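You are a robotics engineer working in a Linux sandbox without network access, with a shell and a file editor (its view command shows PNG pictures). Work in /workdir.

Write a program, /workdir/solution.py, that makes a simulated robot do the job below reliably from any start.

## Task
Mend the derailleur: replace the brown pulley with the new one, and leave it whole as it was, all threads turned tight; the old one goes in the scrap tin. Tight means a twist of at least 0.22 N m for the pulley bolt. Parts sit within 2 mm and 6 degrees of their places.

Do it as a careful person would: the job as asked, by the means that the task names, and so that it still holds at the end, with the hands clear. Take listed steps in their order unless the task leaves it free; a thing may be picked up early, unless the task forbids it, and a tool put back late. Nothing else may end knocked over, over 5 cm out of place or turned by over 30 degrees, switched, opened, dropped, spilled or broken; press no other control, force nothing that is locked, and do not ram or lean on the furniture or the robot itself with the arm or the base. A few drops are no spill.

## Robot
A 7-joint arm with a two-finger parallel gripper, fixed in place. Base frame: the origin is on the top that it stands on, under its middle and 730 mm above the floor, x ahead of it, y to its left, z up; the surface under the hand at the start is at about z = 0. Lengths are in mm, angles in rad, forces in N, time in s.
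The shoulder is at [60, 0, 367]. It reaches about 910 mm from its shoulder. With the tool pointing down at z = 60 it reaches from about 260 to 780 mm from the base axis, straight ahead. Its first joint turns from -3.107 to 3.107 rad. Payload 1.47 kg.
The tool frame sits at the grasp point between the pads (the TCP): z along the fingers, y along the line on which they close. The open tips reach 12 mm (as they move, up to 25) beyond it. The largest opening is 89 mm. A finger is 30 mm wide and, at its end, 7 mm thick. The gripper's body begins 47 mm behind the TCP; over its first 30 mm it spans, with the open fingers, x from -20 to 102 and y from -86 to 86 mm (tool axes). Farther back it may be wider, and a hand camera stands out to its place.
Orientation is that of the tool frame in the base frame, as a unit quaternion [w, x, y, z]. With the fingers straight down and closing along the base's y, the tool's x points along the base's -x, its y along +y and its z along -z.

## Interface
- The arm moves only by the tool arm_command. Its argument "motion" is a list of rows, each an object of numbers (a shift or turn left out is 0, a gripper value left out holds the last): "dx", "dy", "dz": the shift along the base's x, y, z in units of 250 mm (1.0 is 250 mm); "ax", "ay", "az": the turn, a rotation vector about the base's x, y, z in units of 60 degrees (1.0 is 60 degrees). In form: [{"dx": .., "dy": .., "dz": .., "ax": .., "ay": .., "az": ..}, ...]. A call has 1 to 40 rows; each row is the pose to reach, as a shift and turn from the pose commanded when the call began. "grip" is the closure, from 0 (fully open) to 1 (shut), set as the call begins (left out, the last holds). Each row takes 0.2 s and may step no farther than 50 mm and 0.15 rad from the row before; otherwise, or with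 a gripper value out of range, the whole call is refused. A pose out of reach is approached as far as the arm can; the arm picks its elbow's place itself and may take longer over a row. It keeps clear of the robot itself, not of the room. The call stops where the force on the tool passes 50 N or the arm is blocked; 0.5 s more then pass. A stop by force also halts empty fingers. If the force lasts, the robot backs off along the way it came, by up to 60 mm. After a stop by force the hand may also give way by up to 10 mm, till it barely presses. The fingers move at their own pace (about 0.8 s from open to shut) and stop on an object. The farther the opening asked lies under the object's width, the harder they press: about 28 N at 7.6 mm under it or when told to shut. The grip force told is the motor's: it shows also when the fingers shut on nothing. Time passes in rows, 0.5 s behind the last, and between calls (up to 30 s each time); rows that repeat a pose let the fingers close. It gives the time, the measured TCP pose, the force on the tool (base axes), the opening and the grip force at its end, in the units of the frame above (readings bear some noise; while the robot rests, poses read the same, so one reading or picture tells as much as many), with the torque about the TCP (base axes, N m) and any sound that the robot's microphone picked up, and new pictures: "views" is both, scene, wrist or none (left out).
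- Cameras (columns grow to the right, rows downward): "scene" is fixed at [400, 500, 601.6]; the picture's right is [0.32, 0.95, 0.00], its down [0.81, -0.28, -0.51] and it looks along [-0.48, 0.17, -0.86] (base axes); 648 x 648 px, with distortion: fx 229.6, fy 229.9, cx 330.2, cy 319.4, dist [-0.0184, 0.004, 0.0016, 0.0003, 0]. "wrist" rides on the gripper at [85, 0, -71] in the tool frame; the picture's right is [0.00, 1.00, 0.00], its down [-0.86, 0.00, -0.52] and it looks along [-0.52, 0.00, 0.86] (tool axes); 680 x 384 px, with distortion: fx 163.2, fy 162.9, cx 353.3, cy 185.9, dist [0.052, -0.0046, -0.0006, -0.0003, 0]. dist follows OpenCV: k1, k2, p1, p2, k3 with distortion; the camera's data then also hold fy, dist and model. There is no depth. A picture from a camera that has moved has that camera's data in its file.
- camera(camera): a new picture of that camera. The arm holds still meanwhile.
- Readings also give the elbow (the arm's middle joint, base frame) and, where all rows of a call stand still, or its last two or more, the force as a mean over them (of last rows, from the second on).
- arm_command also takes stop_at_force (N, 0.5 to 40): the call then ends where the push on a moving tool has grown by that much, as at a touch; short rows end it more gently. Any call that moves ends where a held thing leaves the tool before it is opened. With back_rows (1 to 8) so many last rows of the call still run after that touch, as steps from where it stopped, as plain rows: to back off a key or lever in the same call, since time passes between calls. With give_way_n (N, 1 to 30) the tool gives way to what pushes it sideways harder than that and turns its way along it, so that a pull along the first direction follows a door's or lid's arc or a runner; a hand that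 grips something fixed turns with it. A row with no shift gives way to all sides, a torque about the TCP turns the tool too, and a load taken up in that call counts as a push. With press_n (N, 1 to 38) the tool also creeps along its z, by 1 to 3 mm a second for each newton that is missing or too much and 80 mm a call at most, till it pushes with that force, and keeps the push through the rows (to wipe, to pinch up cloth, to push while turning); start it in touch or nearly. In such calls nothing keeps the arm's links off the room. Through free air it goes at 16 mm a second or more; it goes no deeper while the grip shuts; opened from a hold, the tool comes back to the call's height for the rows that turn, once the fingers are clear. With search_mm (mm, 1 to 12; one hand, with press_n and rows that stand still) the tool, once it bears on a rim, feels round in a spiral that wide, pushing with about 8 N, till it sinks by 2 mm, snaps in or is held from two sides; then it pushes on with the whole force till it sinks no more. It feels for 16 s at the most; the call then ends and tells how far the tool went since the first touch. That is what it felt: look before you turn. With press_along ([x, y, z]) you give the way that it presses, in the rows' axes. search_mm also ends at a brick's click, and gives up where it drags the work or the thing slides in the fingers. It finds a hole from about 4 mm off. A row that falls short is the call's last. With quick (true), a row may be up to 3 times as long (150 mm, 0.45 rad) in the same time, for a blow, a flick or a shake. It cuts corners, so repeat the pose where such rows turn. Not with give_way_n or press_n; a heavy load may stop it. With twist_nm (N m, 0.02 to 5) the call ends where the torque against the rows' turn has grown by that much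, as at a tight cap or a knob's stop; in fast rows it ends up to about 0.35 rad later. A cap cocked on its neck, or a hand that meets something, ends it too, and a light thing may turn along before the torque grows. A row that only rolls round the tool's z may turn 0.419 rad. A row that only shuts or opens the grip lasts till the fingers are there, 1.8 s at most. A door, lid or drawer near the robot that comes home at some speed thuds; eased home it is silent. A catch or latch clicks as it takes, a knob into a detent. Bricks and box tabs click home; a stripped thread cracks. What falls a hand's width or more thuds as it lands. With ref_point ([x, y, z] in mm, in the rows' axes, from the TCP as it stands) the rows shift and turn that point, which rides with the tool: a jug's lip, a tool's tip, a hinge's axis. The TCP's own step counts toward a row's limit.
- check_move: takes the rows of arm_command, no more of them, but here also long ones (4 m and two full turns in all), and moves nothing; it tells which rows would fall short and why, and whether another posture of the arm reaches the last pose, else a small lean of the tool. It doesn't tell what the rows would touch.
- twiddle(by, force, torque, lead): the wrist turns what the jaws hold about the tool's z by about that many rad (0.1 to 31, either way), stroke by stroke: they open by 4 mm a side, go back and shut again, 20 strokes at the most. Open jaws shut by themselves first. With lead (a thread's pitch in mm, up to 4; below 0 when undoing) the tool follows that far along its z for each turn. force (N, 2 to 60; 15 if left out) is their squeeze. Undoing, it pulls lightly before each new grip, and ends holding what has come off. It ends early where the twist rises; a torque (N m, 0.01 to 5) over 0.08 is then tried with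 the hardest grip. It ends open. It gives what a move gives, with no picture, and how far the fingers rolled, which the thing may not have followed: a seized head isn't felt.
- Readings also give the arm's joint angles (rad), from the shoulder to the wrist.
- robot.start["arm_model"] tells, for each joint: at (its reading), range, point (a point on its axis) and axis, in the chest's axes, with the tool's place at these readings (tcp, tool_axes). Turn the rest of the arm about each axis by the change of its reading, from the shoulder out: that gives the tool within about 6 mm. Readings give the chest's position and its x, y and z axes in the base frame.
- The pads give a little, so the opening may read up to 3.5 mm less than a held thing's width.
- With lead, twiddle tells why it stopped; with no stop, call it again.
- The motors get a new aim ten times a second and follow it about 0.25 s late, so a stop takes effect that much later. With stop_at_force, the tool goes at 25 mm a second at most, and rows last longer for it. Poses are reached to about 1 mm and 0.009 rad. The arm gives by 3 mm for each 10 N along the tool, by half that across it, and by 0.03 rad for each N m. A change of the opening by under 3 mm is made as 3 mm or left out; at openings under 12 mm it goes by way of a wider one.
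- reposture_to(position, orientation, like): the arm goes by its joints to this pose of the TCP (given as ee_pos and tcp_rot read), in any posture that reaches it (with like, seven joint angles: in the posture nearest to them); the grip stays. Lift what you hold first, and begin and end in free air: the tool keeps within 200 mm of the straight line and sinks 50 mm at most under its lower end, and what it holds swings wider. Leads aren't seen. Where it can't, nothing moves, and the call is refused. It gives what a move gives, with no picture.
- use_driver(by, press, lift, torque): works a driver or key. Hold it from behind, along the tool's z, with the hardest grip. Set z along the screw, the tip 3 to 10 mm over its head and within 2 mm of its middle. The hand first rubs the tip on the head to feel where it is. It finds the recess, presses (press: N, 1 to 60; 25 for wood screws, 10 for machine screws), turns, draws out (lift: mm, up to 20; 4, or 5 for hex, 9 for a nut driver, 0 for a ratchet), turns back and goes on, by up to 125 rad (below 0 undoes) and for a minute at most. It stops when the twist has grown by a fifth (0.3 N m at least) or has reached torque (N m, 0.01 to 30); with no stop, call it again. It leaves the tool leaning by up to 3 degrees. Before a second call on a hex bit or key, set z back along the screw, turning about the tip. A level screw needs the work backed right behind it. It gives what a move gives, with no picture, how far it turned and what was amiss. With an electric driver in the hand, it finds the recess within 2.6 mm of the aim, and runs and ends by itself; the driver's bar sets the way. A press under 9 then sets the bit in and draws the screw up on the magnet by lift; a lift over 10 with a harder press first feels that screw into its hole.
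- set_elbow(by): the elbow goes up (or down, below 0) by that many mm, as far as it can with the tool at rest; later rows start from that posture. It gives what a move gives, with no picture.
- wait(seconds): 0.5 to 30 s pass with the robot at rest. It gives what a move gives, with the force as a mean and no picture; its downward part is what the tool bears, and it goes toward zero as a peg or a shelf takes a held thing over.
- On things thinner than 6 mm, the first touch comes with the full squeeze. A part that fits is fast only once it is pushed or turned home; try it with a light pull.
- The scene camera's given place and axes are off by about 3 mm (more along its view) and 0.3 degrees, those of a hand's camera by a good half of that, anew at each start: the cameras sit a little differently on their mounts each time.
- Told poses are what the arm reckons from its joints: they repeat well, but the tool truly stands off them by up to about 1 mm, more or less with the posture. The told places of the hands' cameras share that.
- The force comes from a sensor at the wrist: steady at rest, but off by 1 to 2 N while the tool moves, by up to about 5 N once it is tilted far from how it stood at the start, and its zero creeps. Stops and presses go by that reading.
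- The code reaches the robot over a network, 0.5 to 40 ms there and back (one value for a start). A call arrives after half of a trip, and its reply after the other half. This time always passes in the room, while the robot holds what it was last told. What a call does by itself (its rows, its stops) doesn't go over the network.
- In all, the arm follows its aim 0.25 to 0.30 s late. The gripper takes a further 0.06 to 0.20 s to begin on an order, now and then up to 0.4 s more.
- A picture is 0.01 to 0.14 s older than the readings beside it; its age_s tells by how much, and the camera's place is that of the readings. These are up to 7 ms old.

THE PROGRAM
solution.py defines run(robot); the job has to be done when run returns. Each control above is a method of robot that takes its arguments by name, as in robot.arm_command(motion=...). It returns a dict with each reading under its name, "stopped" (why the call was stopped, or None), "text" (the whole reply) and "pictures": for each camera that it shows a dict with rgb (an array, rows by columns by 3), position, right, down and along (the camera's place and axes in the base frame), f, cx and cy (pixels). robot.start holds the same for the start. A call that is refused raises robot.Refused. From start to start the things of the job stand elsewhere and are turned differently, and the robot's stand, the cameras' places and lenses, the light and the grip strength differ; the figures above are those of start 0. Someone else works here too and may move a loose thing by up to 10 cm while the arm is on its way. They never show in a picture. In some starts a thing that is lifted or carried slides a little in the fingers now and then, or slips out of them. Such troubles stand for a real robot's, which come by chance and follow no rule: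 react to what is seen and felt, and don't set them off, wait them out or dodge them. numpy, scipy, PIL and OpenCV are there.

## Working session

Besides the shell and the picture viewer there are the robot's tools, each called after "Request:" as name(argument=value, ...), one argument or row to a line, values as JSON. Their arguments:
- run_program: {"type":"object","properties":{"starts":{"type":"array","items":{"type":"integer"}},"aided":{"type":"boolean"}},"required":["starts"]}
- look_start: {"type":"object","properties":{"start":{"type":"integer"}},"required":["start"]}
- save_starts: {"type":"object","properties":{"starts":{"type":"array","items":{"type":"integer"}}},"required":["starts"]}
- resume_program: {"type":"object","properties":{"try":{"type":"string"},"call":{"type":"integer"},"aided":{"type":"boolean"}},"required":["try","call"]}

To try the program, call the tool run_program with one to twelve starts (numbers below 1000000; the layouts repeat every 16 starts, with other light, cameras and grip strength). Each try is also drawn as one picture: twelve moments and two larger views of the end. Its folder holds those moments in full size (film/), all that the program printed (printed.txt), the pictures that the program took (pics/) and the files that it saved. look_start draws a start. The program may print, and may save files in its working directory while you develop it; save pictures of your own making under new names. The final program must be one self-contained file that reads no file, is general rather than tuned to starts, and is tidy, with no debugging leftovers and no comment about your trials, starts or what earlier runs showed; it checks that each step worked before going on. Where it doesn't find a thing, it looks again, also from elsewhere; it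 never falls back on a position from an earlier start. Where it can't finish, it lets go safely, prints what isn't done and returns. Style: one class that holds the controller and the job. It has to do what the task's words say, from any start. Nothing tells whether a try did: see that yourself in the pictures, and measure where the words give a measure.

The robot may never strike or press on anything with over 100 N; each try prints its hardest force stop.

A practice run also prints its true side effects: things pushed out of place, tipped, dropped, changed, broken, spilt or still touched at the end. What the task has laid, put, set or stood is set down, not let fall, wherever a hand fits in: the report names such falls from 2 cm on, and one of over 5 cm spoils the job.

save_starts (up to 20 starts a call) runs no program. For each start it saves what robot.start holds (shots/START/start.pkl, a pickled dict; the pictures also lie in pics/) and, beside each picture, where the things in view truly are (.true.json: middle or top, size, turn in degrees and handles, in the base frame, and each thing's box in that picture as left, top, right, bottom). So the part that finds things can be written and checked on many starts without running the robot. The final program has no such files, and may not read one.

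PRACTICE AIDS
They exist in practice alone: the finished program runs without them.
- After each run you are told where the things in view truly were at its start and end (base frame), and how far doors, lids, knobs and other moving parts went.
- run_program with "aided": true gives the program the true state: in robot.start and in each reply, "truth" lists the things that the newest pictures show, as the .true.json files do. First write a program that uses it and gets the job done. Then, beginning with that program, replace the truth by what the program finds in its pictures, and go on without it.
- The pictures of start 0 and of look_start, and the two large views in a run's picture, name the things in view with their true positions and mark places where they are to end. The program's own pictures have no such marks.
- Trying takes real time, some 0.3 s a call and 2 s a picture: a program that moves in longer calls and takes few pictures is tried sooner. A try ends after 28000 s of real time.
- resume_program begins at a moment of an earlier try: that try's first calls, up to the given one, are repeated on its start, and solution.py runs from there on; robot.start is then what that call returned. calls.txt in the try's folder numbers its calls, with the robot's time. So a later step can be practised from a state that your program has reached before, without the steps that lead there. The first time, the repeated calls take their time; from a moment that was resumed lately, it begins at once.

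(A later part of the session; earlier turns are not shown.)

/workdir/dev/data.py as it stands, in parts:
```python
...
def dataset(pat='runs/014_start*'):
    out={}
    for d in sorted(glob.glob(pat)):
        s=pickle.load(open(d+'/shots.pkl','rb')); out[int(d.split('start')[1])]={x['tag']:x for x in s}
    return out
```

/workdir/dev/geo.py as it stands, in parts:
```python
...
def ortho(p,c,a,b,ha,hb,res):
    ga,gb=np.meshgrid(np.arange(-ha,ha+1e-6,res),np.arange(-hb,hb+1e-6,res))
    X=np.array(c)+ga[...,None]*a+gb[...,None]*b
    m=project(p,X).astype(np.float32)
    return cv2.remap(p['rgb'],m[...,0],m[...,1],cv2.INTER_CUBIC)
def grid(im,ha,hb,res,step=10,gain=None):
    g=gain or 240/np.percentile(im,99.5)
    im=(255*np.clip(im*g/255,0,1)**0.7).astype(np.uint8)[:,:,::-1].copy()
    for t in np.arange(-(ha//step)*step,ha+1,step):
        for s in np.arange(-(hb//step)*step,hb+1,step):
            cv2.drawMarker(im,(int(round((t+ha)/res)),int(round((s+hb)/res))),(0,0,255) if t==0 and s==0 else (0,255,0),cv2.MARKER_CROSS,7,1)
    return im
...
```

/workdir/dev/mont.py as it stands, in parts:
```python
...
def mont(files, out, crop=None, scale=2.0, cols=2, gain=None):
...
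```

View /workdir/v/a.png

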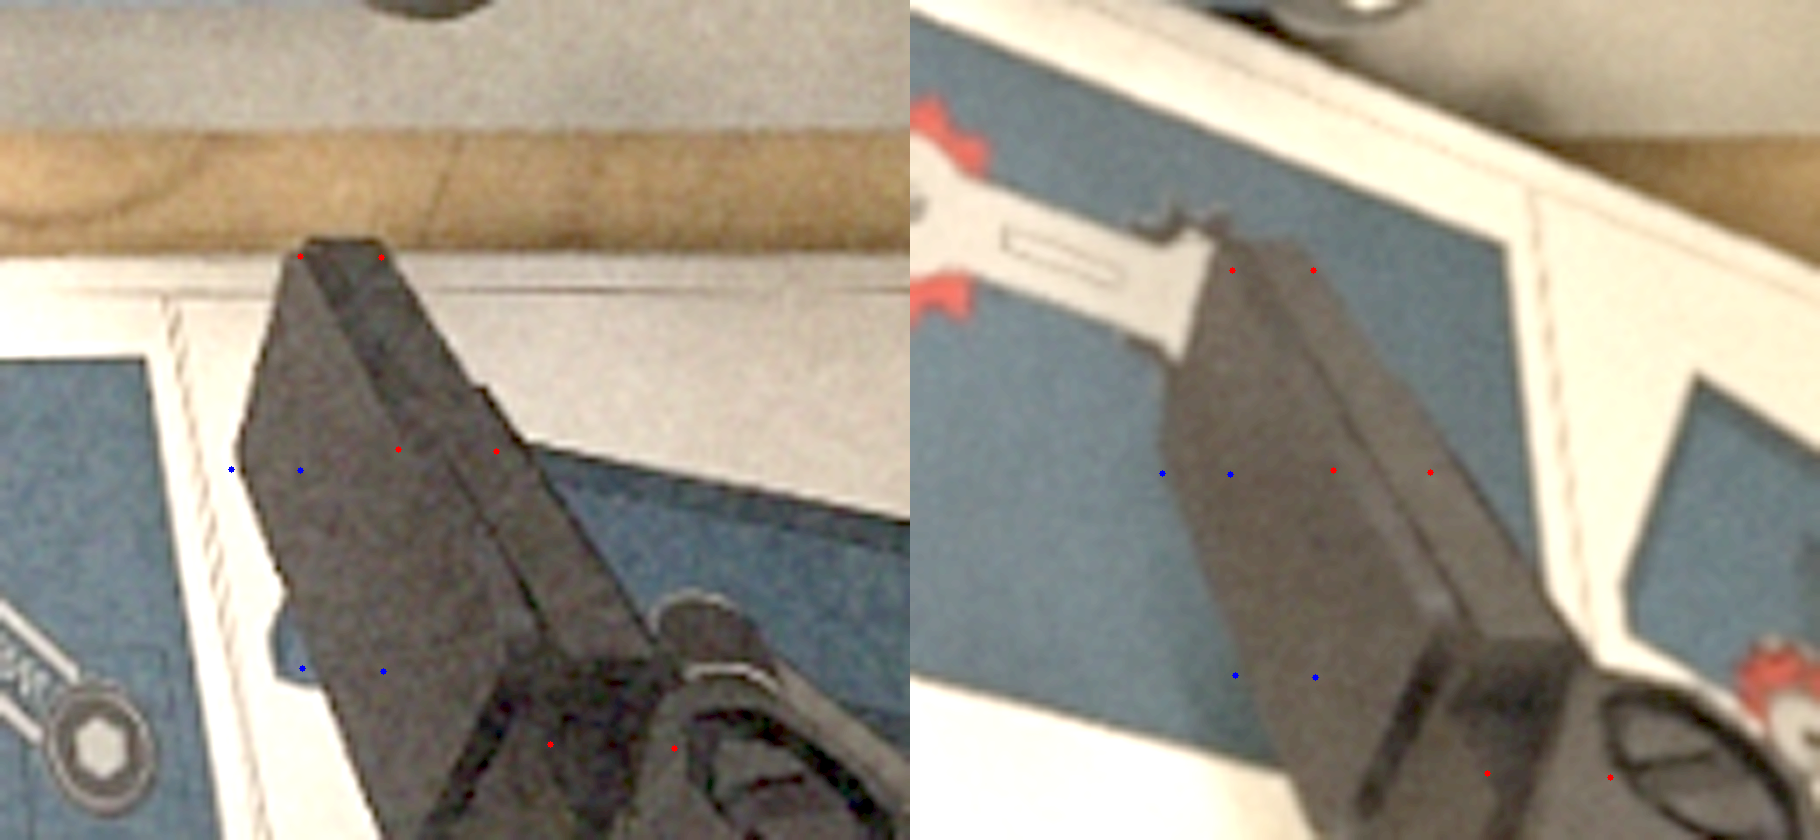

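```bash
cd /workdir; ls; ls dev runs v | head -150; cat dev/base.py; cat dev/geo.py; cat dev/mont.py; cat dev/data.py
```

```text
dev
pics
runs
shots
solution.py
start0
v
dev:
base.py
cal.pkl
cal.py
data.py
geo.py
mont.py

runs:
002_start6
003_start6
004_start6
005_start6
006_start6
007_start6
008_start6
009_start6
010_start6
011_start6
012_start6
013_start6
014_start16
014_start17
014_start18
014_start20
014_start21
014_start23
014_start24
014_start25
014_start26
014_start28
014_start29
014_start31

v:
a.png
b.png
import pickle
import numpy as np
from scipy.spatial.transform import Rotation as Rot

u = np.array([-1, 1, 0]) / 2 ** .5
v = np.array([1, 1, 0]) / 2 ** .5
Z = np.array([0, 0, 1.0])
rad = np.radians


def down(yaw):
    c, s = np.cos(yaw), np.sin(yaw)
    return np.array([[c, s, 0], [s, -c, 0], [0, 0, -1.0]])


def wrap(a):
    return (a + np.pi) % (2 * np.pi) - np.pi


def turn(rv):
    return Rot.from_rotvec(rv).as_matrix()


def reach(w):
    return 12 - 42.04 + np.sqrt(55 ** 2 - (35.47 - (89 - w) / 2) ** 2)


class Base:
    def __init__(self, robot):
        self.robot = robot
        self.r = robot.start
        if "ee_pos" not in self.r:
            self.r = robot.wait(seconds=0.5)
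        self.shots = []
        self.sync()

    def sync(self):
        self.ap, self.aR = self.pos, self.rot

    @property
    def pos(self):
        return np.array(self.r["ee_pos"], float)

    @property
    def rot(self):
        w, x, y, z = self.r["tcp_rot"]
        return Rot.from_quat([x, y, z, w]).as_matrix()

    @property
    def yaw(self):
        R = self.rot
        return np.arctan2(R[1, 0] + R[0, 1], R[0, 0] - R[1, 1])

    def rows(self, poses, **kw):
        rows = []
        for p, R in poses:
            a, b = (p - self.ap) / 250, Rot.from_matrix(R @ self.aR.T).as_rotvec() / rad(60)
            rows.append({k: float(x) for k, x in zip(("dx", "dy", "dz", "ax", "ay", "az"), (*a, *b))})
        self.r = self.robot.arm_command(motion=rows, **kw)
        self.ap, self.aR = poses[-1]
        if self.r["stopped"] or "press_n" in kw or "give_way_n" in kw or np.linalg.norm(self.pos - self.ap) > 4:
            self.sync()
        return self.r

    def move(self, p=None, R=None, step=40, hold=0, **kw):
        p = self.ap if p is None else np.array(p, float)
        R = self.aR if R is None else R
        d = p - self.ap
        rv = Rot.from_matrix(R @ self.aR.T).as_rotvec()
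        n = int(max(1, np.ceil(np.linalg.norm(d) / step), np.ceil(np.linalg.norm(rv) / 0.14)))
        return self.rows([(self.ap + d * k / n, turn(rv * k / n) @ self.aR) for k in list(range(1, n + 1)) + [n] * hold], **kw)

    def travel(self, p, R, **kw):
        p = np.array(p, float)
        j7 = self.r["joint angles"][6]
        now = -j7 + wrap(self.yaw - np.arctan2(self.ap[1], self.ap[0] - 60) + j7)
        goal = wrap(np.arctan2(R[1, 0] + R[0, 1], R[0, 0] - R[1, 1]) - np.arctan2(p[1], p[0] - 60))
        if abs(goal - now) > 2.2:
            self.move((p + self.ap) / 2, turn(Z * (goal - now) / 2) @ self.aR, **kw)
        return self.move(p, R, **kw)

    def settle(self, p, R, tol=0.3):
        p = np.array(p, float)
        for i in range(5):
            if i:
                self.ap = self.ap + (self.pos - self.ap) * (1 if i == 1 else 0.6)
                self.aR = turn(Rot.from_matrix(self.rot @ self.aR.T).as_rotvec() * 0.8) @ self.aR
                self.rows([(p + 3 * Z, R), (p, R)])
            else:
                self.move(p, R)
            if np.linalg.norm((self.pos - p)[:2]) < tol and Rot.from_matrix(R @ self.rot.T).magnitude() < 0.005:
                break
        print("   settle", i, np.round(self.pos - p, 1))

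    def grip(self, width, **kw):
        self.r = self.robot.arm_command(motion=[{}], grip=float(np.clip(1 - width / 89.0, 0, 1)), **kw)
        return self.r

    def call(self, name, **kw):
        self.r = getattr(self.robot, name)(**kw)
        if name != "wait":
            self.sync()
        self.note(name)

    def snap(self, tag, cam="wrist"):
        r = self.robot.camera(camera=cam)
        self.shots.append(dict(tag=tag, pic=r["pictures"][cam], pos=self.pos, rot=self.rot, width=self.r["width"], truth=r.get("truth")))
        pickle.dump(self.shots, open("shots.pkl", "wb"))
        return r

    def note(self, tag=""):
        skip = ("tcp_rot", "joint angles", "elbow", "chest", "joints allow", "moment" if tag[:1] != "M" else "zz")
        print(tag, "| yaw %.1f tilt %.2f" % (np.degrees(self.yaw), np.degrees(np.arccos(min(1, -self.rot[2, 2])))), "; ".join(l for l in self.r["text"].split("\n") if not l.startswith(skip)).replace("ee_pos", "p").replace("finger_force", "ff"))

    def truth(self, *names):
        r = self.robot.camera(camera="scene")
        print("   truth", [(t["name"][:9], t.get("centre"), t.get("yaw"), t.get("tilt"), t.get("foot_top_z")) for t in r.get("truth", []) if any(n in t["name"] for n in names)])
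import numpy as np, cv2, json, pickle
def load(path):
    p=json.load(open(path.replace('.png','.json'))); p['rgb']=cv2.imread(path)[:,:,::-1].copy(); return p
def project(p,X):
    X=np.asarray(X,float)-np.array(p['position'])
    z=X@np.array(p['along']); x=X@np.array(p['right'])/z; y=X@np.array(p['down'])/z
    k1,k2,p1,p2,k3=p['dist']; r2=x*x+y*y; g=1+r2*(k1+r2*(k2+r2*k3))
    return np.stack([p['f']*(x*g+2*p1*x*y+p2*(r2+2*x*x))+p['cx'], p['fy']*(y*g+p1*(r2+2*y*y)+2*p2*x*y)+p['cy']],-1)
def ray(p,px):
    K=np.array([[p['f'],0,p['cx']],[0,p['fy'],p['cy']],[0,0,1]])
    n=cv2.undistortPointsIter(np.array(px,float).reshape(-1,1,2),K,np.array(p['dist'],float),None,None,(3,50,1e-9)).reshape(-1,2)
    d=n[:,:1]*np.array(p['right'])+n[:,1:]*np.array(p['down'])+np.array(p['along'])
    return d/np.linalg.norm(d,axis=1,keepdims=True)
def onz(p,px,z):
    d=ray(p,px); o=np.array(p['position']); return o+d*((z-o[2])/d[:,2:])
def ortho(p,c,a,b,ha,hb,res):
    ga,gb=np.meshgrid(np.arange(-ha,ha+1e-6,res),np.arange(-hb,hb+1e-6,res))
    X=np.array(c)+ga[...,None]*a+gb[...,None]*b
    m=project(p,X).astype(np.float32)
    return cv2.remap(p['rgb'],m[...,0],m[...,1],cv2.INTER_CUBIC)
def grid(im,ha,hb,res,step=10,gain=None):
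    g=gain or 240/np.percentile(im,99.5)
    im=(255*np.clip(im*g/255,0,1)**0.7).astype(np.uint8)[:,:,::-1].copy()
    for t in np.arange(-(ha//step)*step,ha+1,step):
        for s in np.arange(-(hb//step)*step,hb+1,step):
            cv2.drawMarker(im,(int(round((t+ha)/res)),int(round((s+hb)/res))),(0,0,255) if t==0 and s==0 else (0,255,0),cv2.MARKER_CROSS,7,1)
    return im
U=np.array([-1,1,0])/2**.5; V=np.array([1,1,0])/2**.5; Z=np.array([0,0,1.])
import sys, cv2, numpy as np
def mont(files, out, crop=None, scale=2.0, cols=2, gain=None):
    ims=[]
    for f in files:
        im=cv2.imread(f) if isinstance(f,str) else f
        if crop: im=im[crop[1]:crop[3],crop[0]:crop[2]]
        im=cv2.resize(im,None,fx=scale,fy=scale,interpolation=cv2.INTER_CUBIC if scale>=1 else cv2.INTER_AREA)
        g=gain or 230/np.percentile(im,99)
        im=(255*np.clip(im*g/255,0,1)**0.8).astype(np.uint8)
        if isinstance(f,str): cv2.putText(im,f.split('/')[-1][:12],(3,14),0,0.5,(0,255,255),1)
        ims.append(im)
    while len(ims)%cols: ims.append(ims[0]*0)
    cv2.imwrite(out,np.vstack([np.hstack(ims[i:i+cols]) for i in range(0,len(ims),cols)]))
import glob, pickle
def dataset(pat='runs/014_start*'):
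    out={}
    for d in sorted(glob.glob(pat)):
        s=pickle.load(open(d+'/shots.pkl','rb')); out[int(d.split('start')[1])]={x['tag']:x for x in s}
    return out
```

```bash
cd /workdir; sed -n '/^class Base/,$p' solution.py | tail -80; cat shots/0/pics/*wrist*.true.json | head -c 5000; nproc; free -g; python3 -c "import cv2, scipy, numpy; print(cv2.__version__, scipy.__version__, numpy.__version__)"
```

```text
        R = self.aR if R is None else R
        d = p - self.ap
        rv = Rot.from_matrix(R @ self.aR.T).as_rotvec()
        n = int(max(1, np.ceil(np.linalg.norm(d) / step), np.ceil(np.linalg.norm(rv) / 0.14)))
        return self.rows([(self.ap + d * k / n, turn(rv * k / n) @ self.aR) for k in list(range(1, n + 1)) + [n] * hold], **kw)

    def travel(self, p, R, **kw):
        p = np.array(p, float)
        j7 = self.r["joint angles"][6]
        now = -j7 + wrap(self.yaw - np.arctan2(self.ap[1], self.ap[0] - 60) + j7)
        goal = wrap(np.arctan2(R[1, 0] + R[0, 1], R[0, 0] - R[1, 1]) - np.arctan2(p[1], p[0] - 60))
        if abs(goal - now) > 2.2:
            self.move((p + self.ap) / 2, turn(Z * (goal - now) / 2) @ self.aR, **kw)
        return self.move(p, R, **kw)

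    def settle(self, p, R, tol=0.3):
        p = np.array(p, float)
        for i in range(5):
            if i:
                self.ap = self.ap + (self.pos - self.ap) * (1 if i == 1 else 0.6)
                self.aR = turn(Rot.from_matrix(self.rot @ self.aR.T).as_rotvec() * 0.8) @ self.aR
                self.rows([(p + 3 * Z, R), (p, R)])
            else:
                self.move(p, R)
            if np.linalg.norm((self.pos - p)[:2]) < tol and Rot.from_matrix(R @ self.rot.T).magnitude() < 0.005:
                break
        print("   settle", i, np.round(self.pos - p, 1))

    def grip(self, width, **kw):
        self.r = self.robot.arm_command(motion=[{}], grip=float(np.clip(1 - width / 89.0, 0, 1)), **kw)
        return self.r

    def call(self, name, **kw):
        self.r = getattr(self.robot, name)(**kw)
        if name != "wait":
            self.sync()
        self.note(name)

    def snap(self, tag, cam="wrist"):
        r = self.robot.camera(camera=cam)
        self.shots.append(dict(tag=tag, pic=r["pictures"][cam], pos=self.pos, rot=self.rot, width=self.r["width"], truth=r.get("truth")))
        pickle.dump(self.shots, open("shots.pkl", "wb"))
        return r

    def note(self, tag=""):
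        skip = ("tcp_rot", "joint angles", "elbow", "chest", "joints allow", "moment" if tag[:1] != "M" else "zz")
        print(tag, "| yaw %.1f tilt %.2f" % (np.degrees(self.yaw), np.degrees(np.arccos(min(1, -self.rot[2, 2])))), "; ".join(l for l in self.r["text"].split("\n") if not l.startswith(skip)).replace("ee_pos", "p").replace("finger_force", "ff"))

    def truth(self, *names):
        r = self.robot.camera(camera="scene")
        print("   truth", [(t["name"][:9], t.get("centre"), t.get("yaw"), t.get("tilt"), t.get("foot_top_z")) for t in r.get("truth", []) if any(n in t["name"] for n in names)])


def run(robot):
    b = Base(robot)
    b.move([*b.pos[:2], 370])
    b.snap("up")
    b.travel([290, 400, 350], down(rad(60)))
    r = b.snap("survey")
    C = np.array([t["centre"] for t in r["truth"] if t["name"] == "cage plate"][0]) * [1, 1, 0]
    b.move(C + 330 * Z - 20 * v, down(rad(45)))
    b.move(C + 200 * Z - 20 * v, down(rad(45)))
    b.snap("mid")
    R = down(rad(45))
    b.move(C + 125 * Z, R); b.snap("obl45")
    b.move(C + 125 * Z - 60 * v, R); b.snap("top45")
    R = down(rad(-45))
    b.move(C + 125 * Z, R); b.snap("obl-45")
    b.move(C + 125 * Z + 85 * u, R); b.snap("top-45")
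    R = down(rad(135))
    b.travel(C + 125 * Z - 85 * u, R); b.snap("top135")
    b.move(C + 125 * Z, R); b.snap("obl135")
    b.grip(0)
    b.move(C + 112 * Z, R)
    b.move(C + 105 * Z, stop_at_force=2)
    b.move(b.pos - 1.5 * Z, hold=3); b.note("touch")
    b.move(C + 160 * Z, grip=0)
    b.move(C + 160 * Z + 170 * u - 30 * v, R); b.snap("key135")
    b.move(C + 150 * Z + 50 * u + 60 * v, down(rad(45)))
    b.move(C + 90 * Z + 20 * u + 100 * v, down(rad(45))); b.snap("rack45")
{"time_s": 0.0, "things": [{"name": "black pulley", "centre": [232.0, 489.0, 68.0], "size": [46.0, 46.0, 8.0], "yaw": 135.0, "tilt": 0, "foot_top_z": [64.0, 72.0], "box": [345, 227, 362, 240]}, {"name": "new pulley", "centre": [159.0, 704.0, 23.0], "size": [46.0, 46.0, 8.0], "yaw": 135.0, "tilt": 0, "foot_top_z": [19.0, 27.0], "box": [424, 195, 442, 209]}, {"name": "cage plate", "centre": [208.0, 513.0, 77.0], "size": [96.0, 28.0, 14.0], "yaw": 135.0, "tilt": 0, "foot_top_z": [70.0, 84.0], "box": [349, 217, 378, 239]}, {"name": "brown pulley", "centre": [184.0, 537.0, 68.0], "size": [46.0, 46.0, 8.0], "yaw": 135.0, "tilt": 0, "foot_top_z": [64.0, 72.0], "box": [363, 213, 381, 227]}, {"name": "scrap tin", "top": [421.0, 414.0, 13.0], "size": [100.0, 76.0], "yaw": 135.0}, {"name": "tee handle hex key", "centre": [47.0, 634.0, 58.0], "size": [68.0, 16.0, 90.0], "yaw": 135.0, "tilt": 2, "foot_top_z": [13.0, 103.0], "box": [410, 164, 445, 191]}, {"name": "derailleur leaflet", "centre": [153.0, 257.0, 133.0], "size": [420.0, 193.0, 265.0], "yaw": 133.0, "tilt": 0, "foot_top_z": [0.0, 265.0], "box": [88, 106, 349, 344]}, {"name": "clamped derailleur", "centre": [214.0, 483.0, 38.0], "size": [180.0, 115.0, 57.0], "yaw": 135.0, "tilt": 0, "foot_top_z": [9.0, 66.0], "box": [317, 184, 387, 241]}, {"name":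 "repair board", "centre": [237.0, 541.0, 22.0], "size": [620.0, 300.0, 44.0], "yaw": 135.0, "tilt": 0, "foot_top_z": [0.0, 44.0], "box": [288, 95, 499, 283]}]}2
               total        used        free      shared  buff/cache   available
Mem:               3           0           3           0           0           3
Swap:              0           0           0
4.12.0 1.16.1 2.3.5
```

```bash
cd /workdir; python3 - <<'E'
import sys; sys.path.insert(0,'dev')
from data import *; from mont import *
D=dataset()
ims=[D[s]['survey']['pic']['rgb'][:,:,::-1].copy() for s in list(D)[:6]]
mont(ims,'v/a.png',scale=1.2,cols=2)
s=list(D)[2]
ims=[D[s][t]['pic']['rgb'][:,:,::-1].copy() for t in ['mid','obl45','top45','top135','obl135','key135','rack45','top-45']]
mont(ims,'v/b.png',scale=1.2,cols=2)
print(D[s]['top45']['pic'].keys())
for t in D[s]['top45']['truth']: print(t)
E
```

```text
dict_keys(['position', 'right', 'down', 'along', 'f', 'cx', 'cy', 'fy', 'dist', 'model', 'age_s', 'rgb'])
{'name': 'black pulley', 'centre': [268.0, 524.0, 68.0], 'size': [46.0, 46.0, 8.0], 'yaw': 135.0, 'tilt': 0, 'foot_top_z': [64.0, 72.0]}
{'name': 'new pulley', 'centre': [194.0, 739.0, 23.0], 'size': [46.0, 46.0, 8.0], 'yaw': 135.0, 'tilt': 0, 'foot_top_z': [19.0, 27.0]}
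{'name': 'cage plate', 'centre': [244.0, 548.0, 77.0], 'size': [96.0, 28.0, 14.0], 'yaw': 135.0, 'tilt': 0, 'foot_top_z': [70.0, 84.0]}
{'name': 'pulley bolt', 'centre': [268.0, 524.0, 70.0], 'size': [8.0, 8.0, 19.0], 'yaw': 135.0, 'tilt': 0, 'foot_top_z': [61.0, 80.0]}
{'name': 'pulley bolt', 'centre': [220.0, 572.0, 70.0], 'size': [8.0, 8.0, 19.0], 'yaw': 135.0, 'tilt': 0, 'foot_top_z': [61.0, 80.0]}
{'name': 'brown pulley', 'centre': [220.0, 572.0, 68.0], 'size': [46.0, 46.0, 8.0], 'yaw': 135.0, 'tilt': 0, 'foot_top_z': [64.0, 72.0]}
{'name': 'scrap tin', 'top': [456.0, 449.0, 13.0], 'size': [100.0, 76.0], 'yaw': 135.0}
{'name': 'clamped derailleur', 'centre': [249.0, 518.0, 38.0], 'size': [180.0, 115.0, 57.0], 'yaw': 135.0, 'tilt': 0, 'foot_top_z': [9.0, 66.0]}
{'name': 'repair board', 'centre': [272.0, 576.0, 22.0], 'size': [620.0, 300.0, 44.0], 'yaw': 135.0, 'tilt': 0, 'foot_top_z': [0.0, 44.0]}
{'name': 'tee handle hex key', 'centre': [82.0, 669.0, 58.0], 'size': [68.0, 16.0, 90.0], 'yaw': 135.0, 'tilt': 2, 'foot_top_z': [13.0, 103.0]}
{'name': 'derailleur leaflet', 'centre': [179.0, 256.0, 133.0], 'size': [420.0, 193.0, 265.0], 'yaw': 135.0, 'tilt': 0, 'foot_top_z': [0.0, 265.0]}
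{'name': 'scrap tin', 'centre': [456.0, 449.0, 21.0], 'size': [110.0, 85.0, 24.0], 'yaw': 135.0, 'tilt': 0, 'foot_top_z': [9.0, 33.0]}
```

View /workdir/v/a.png

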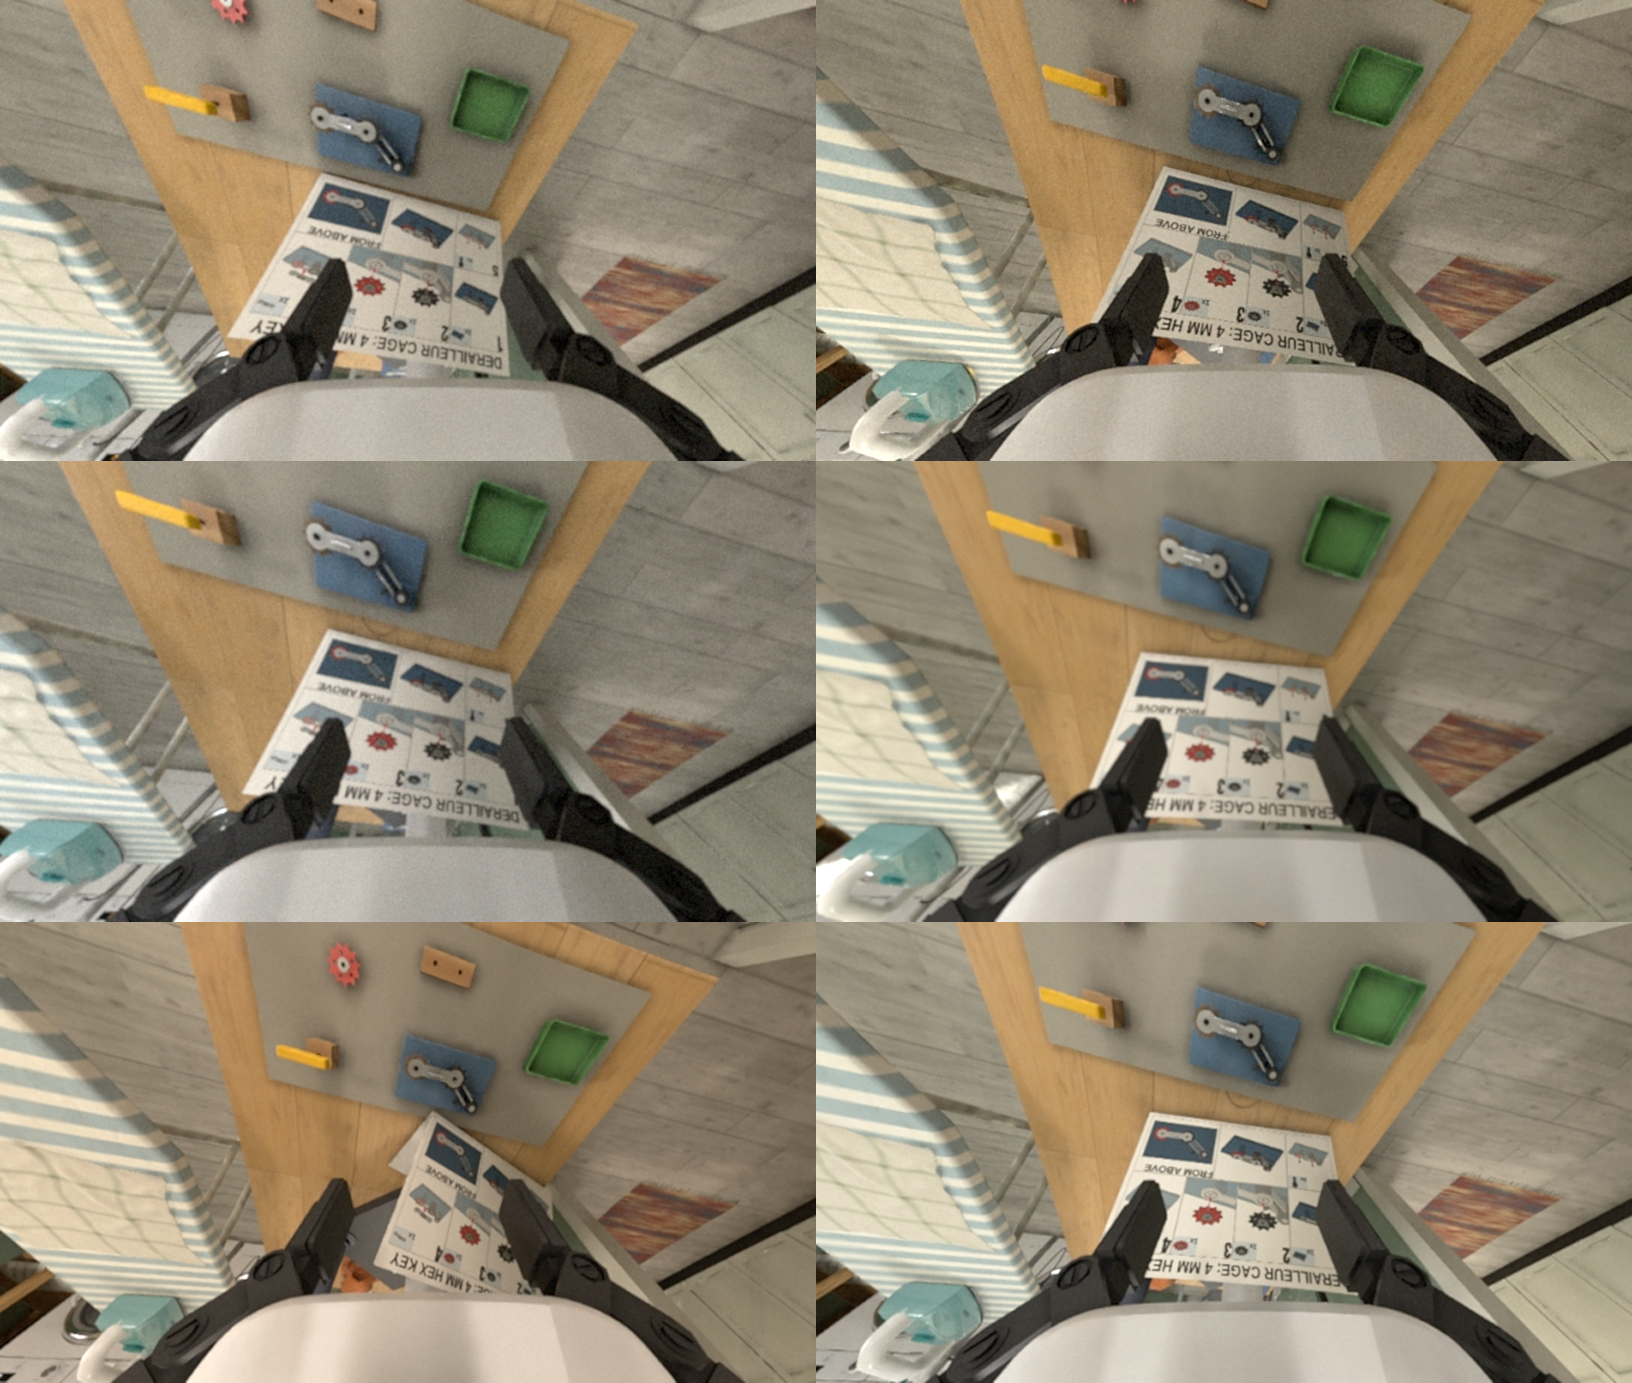

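View /workdir/v/b.png

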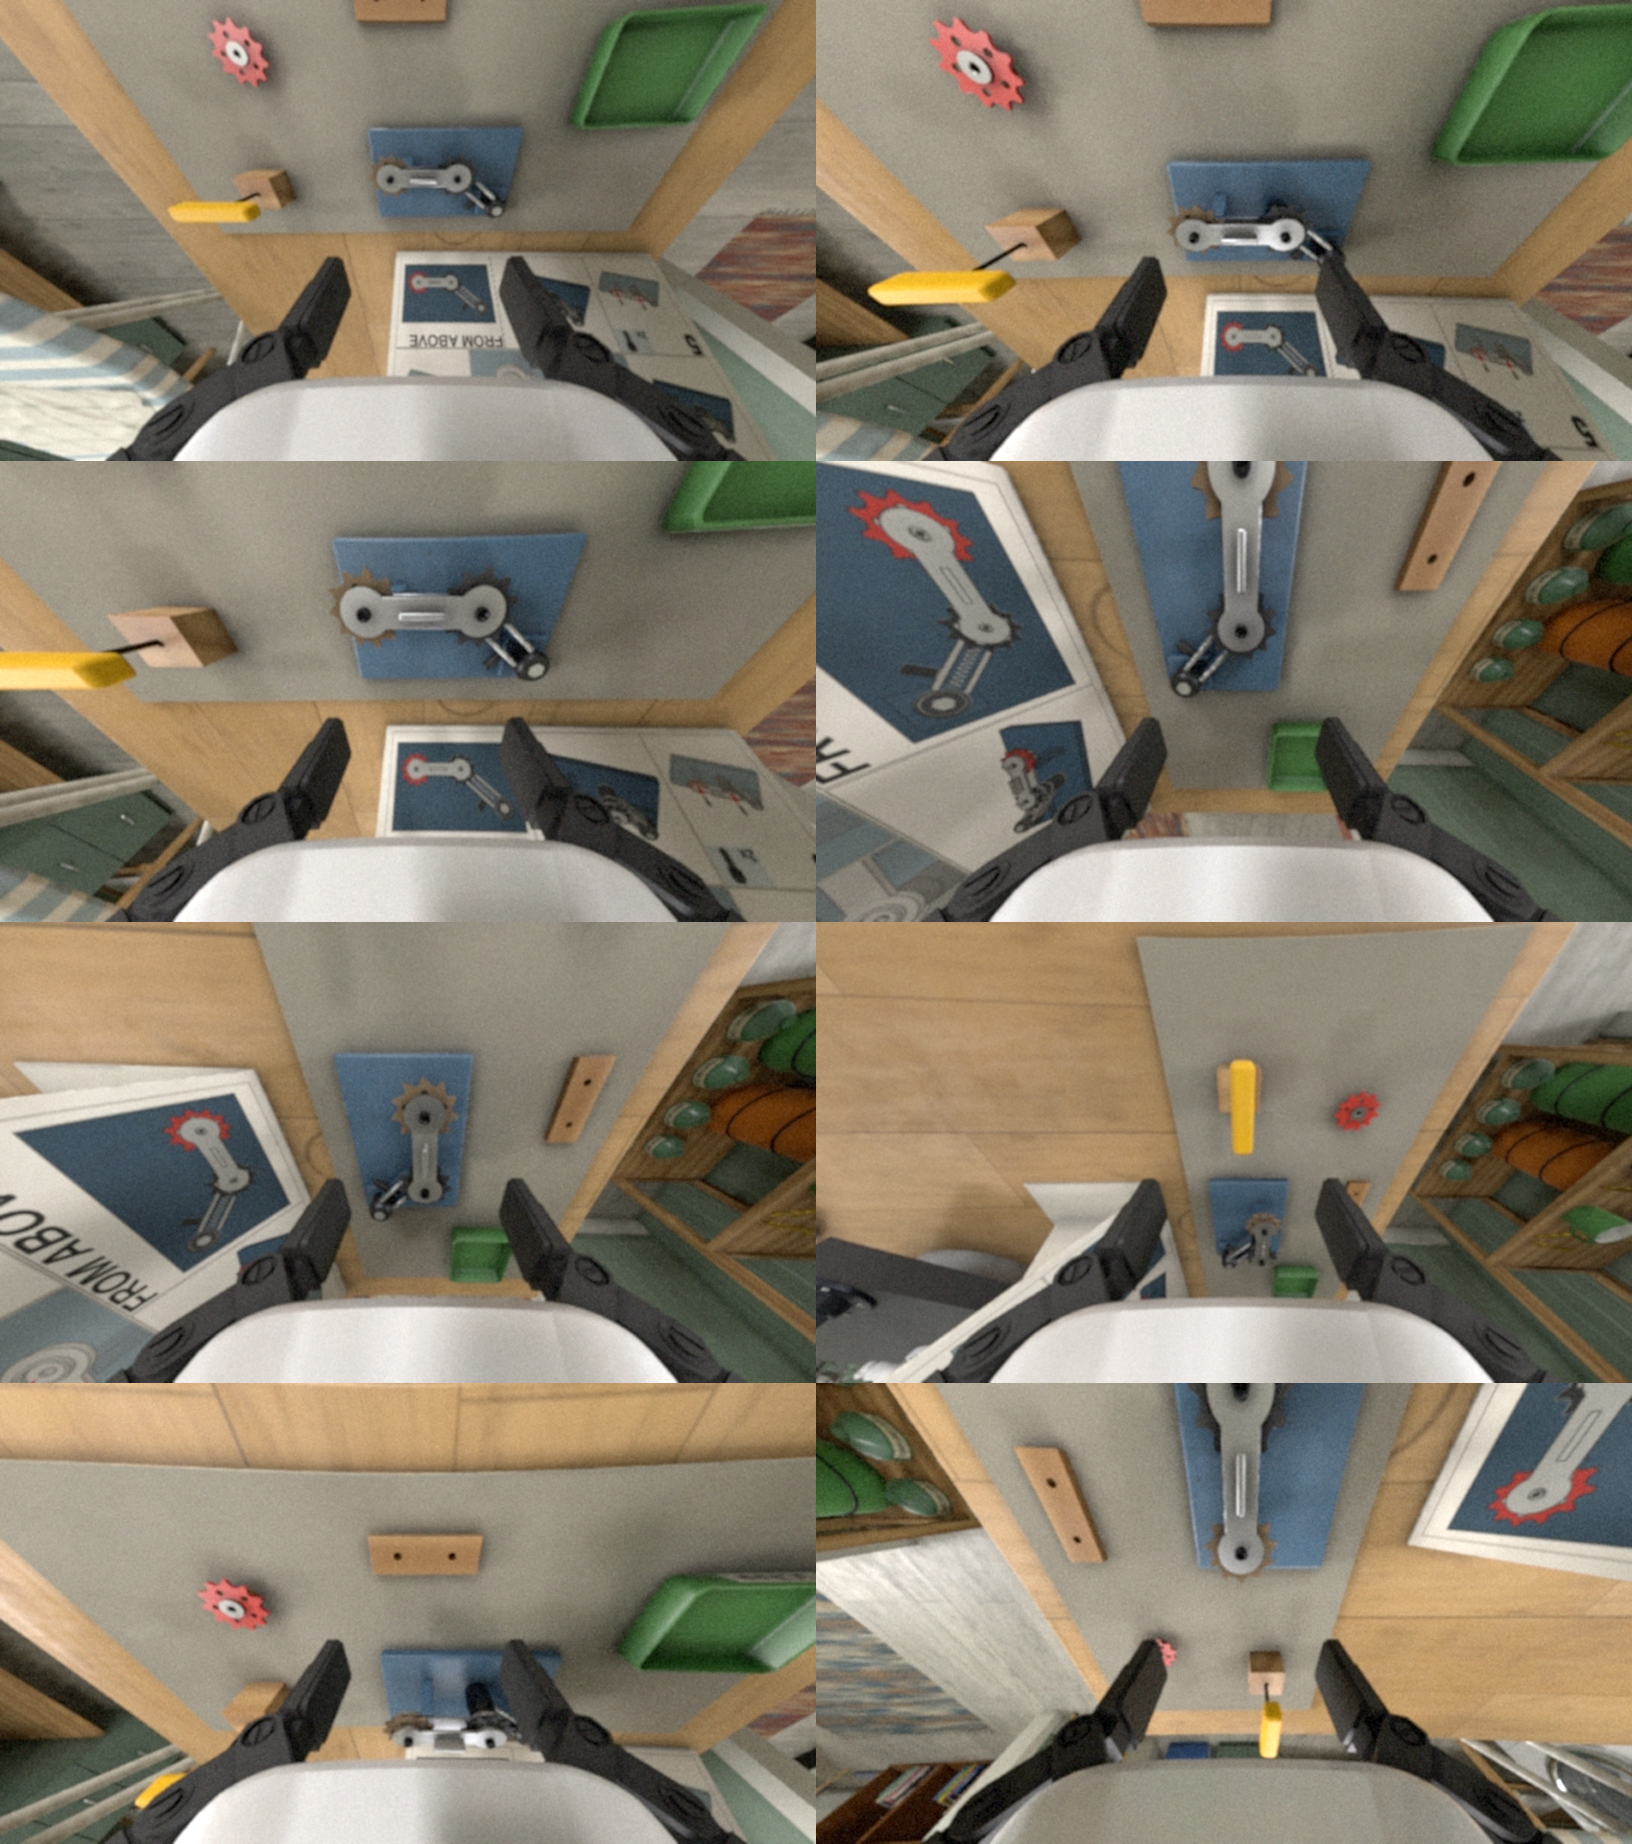

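```bash
cd /workdir; python3 - <<'E'
import sys; sys.path.insert(0,'dev')
from data import *; from mont import *; from geo import *
D=dataset()
rows=[]
for s in [16,18,21,23]:
    C=np.array([t['centre'] for t in D[s]['survey']['truth'] if t['name']=='cage plate'][0])*[1,1,0]
    r=[]
    for t in ['top45','obl45','obl135']:
        im=ortho(D[s][t]['pic'],C+75*Z,U,V,66,36,0.25)
        r.append(grid(im,66,36,0.25,step=200))
    rows.append(np.hstack(r))
cv2.imwrite('v/a.png',np.vstack(rows))
E
ls runs/009*/pics runs/010*/pics runs/011*/pics runs/007*/pics runs/008*/pics| head -80
```

```text
runs/007_start6/pics:
053_scene.json
053_scene.png
056_scene.json
056_scene.png
059_scene.json
059_scene.png
067_wrist.json
067_wrist.png
071_scene.json
071_scene.png
078_wrist.json
078_wrist.png
080_wrist.json
080_wrist.png
082_wrist.json
082_wrist.png
084_scene.json
084_scene.png

runs/008_start6/pics:
073_scene.json
073_scene.png
074_wrist.json
074_wrist.png
078_scene.json
078_scene.png
087_wrist.json
087_wrist.png
095_wrist.json
095_wrist.png
097_scene.json
097_scene.png
098_wrist.json
098_wrist.png
101_scene.json
101_scene.png
108_wrist.json
108_wrist.png
115_wrist.json
115_wrist.png
117_scene.json
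117_scene.png
118_wrist.json
118_wrist.png
121_scene.json
121_scene.png

runs/009_start6/pics:
125_wrist.json
125_wrist.png
133_wrist.json
133_wrist.png
136_wrist.json
136_wrist.png
140_scene.json
140_scene.png
142_wrist.json
142_wrist.png
147_wrist.json
147_wrist.png
149_wrist.json
149_wrist.png
150_scene.json
150_scene.png
157_wrist.json
157_wrist.png
158_scene.json
158_scene.png
161_wrist.json
161_wrist.png
167_wrist.json
167_wrist.png
169_wrist.json
169_wrist.png
171_wrist.json
171_wrist.png
172_scene.json
172_scene.png
175_wrist.json
```

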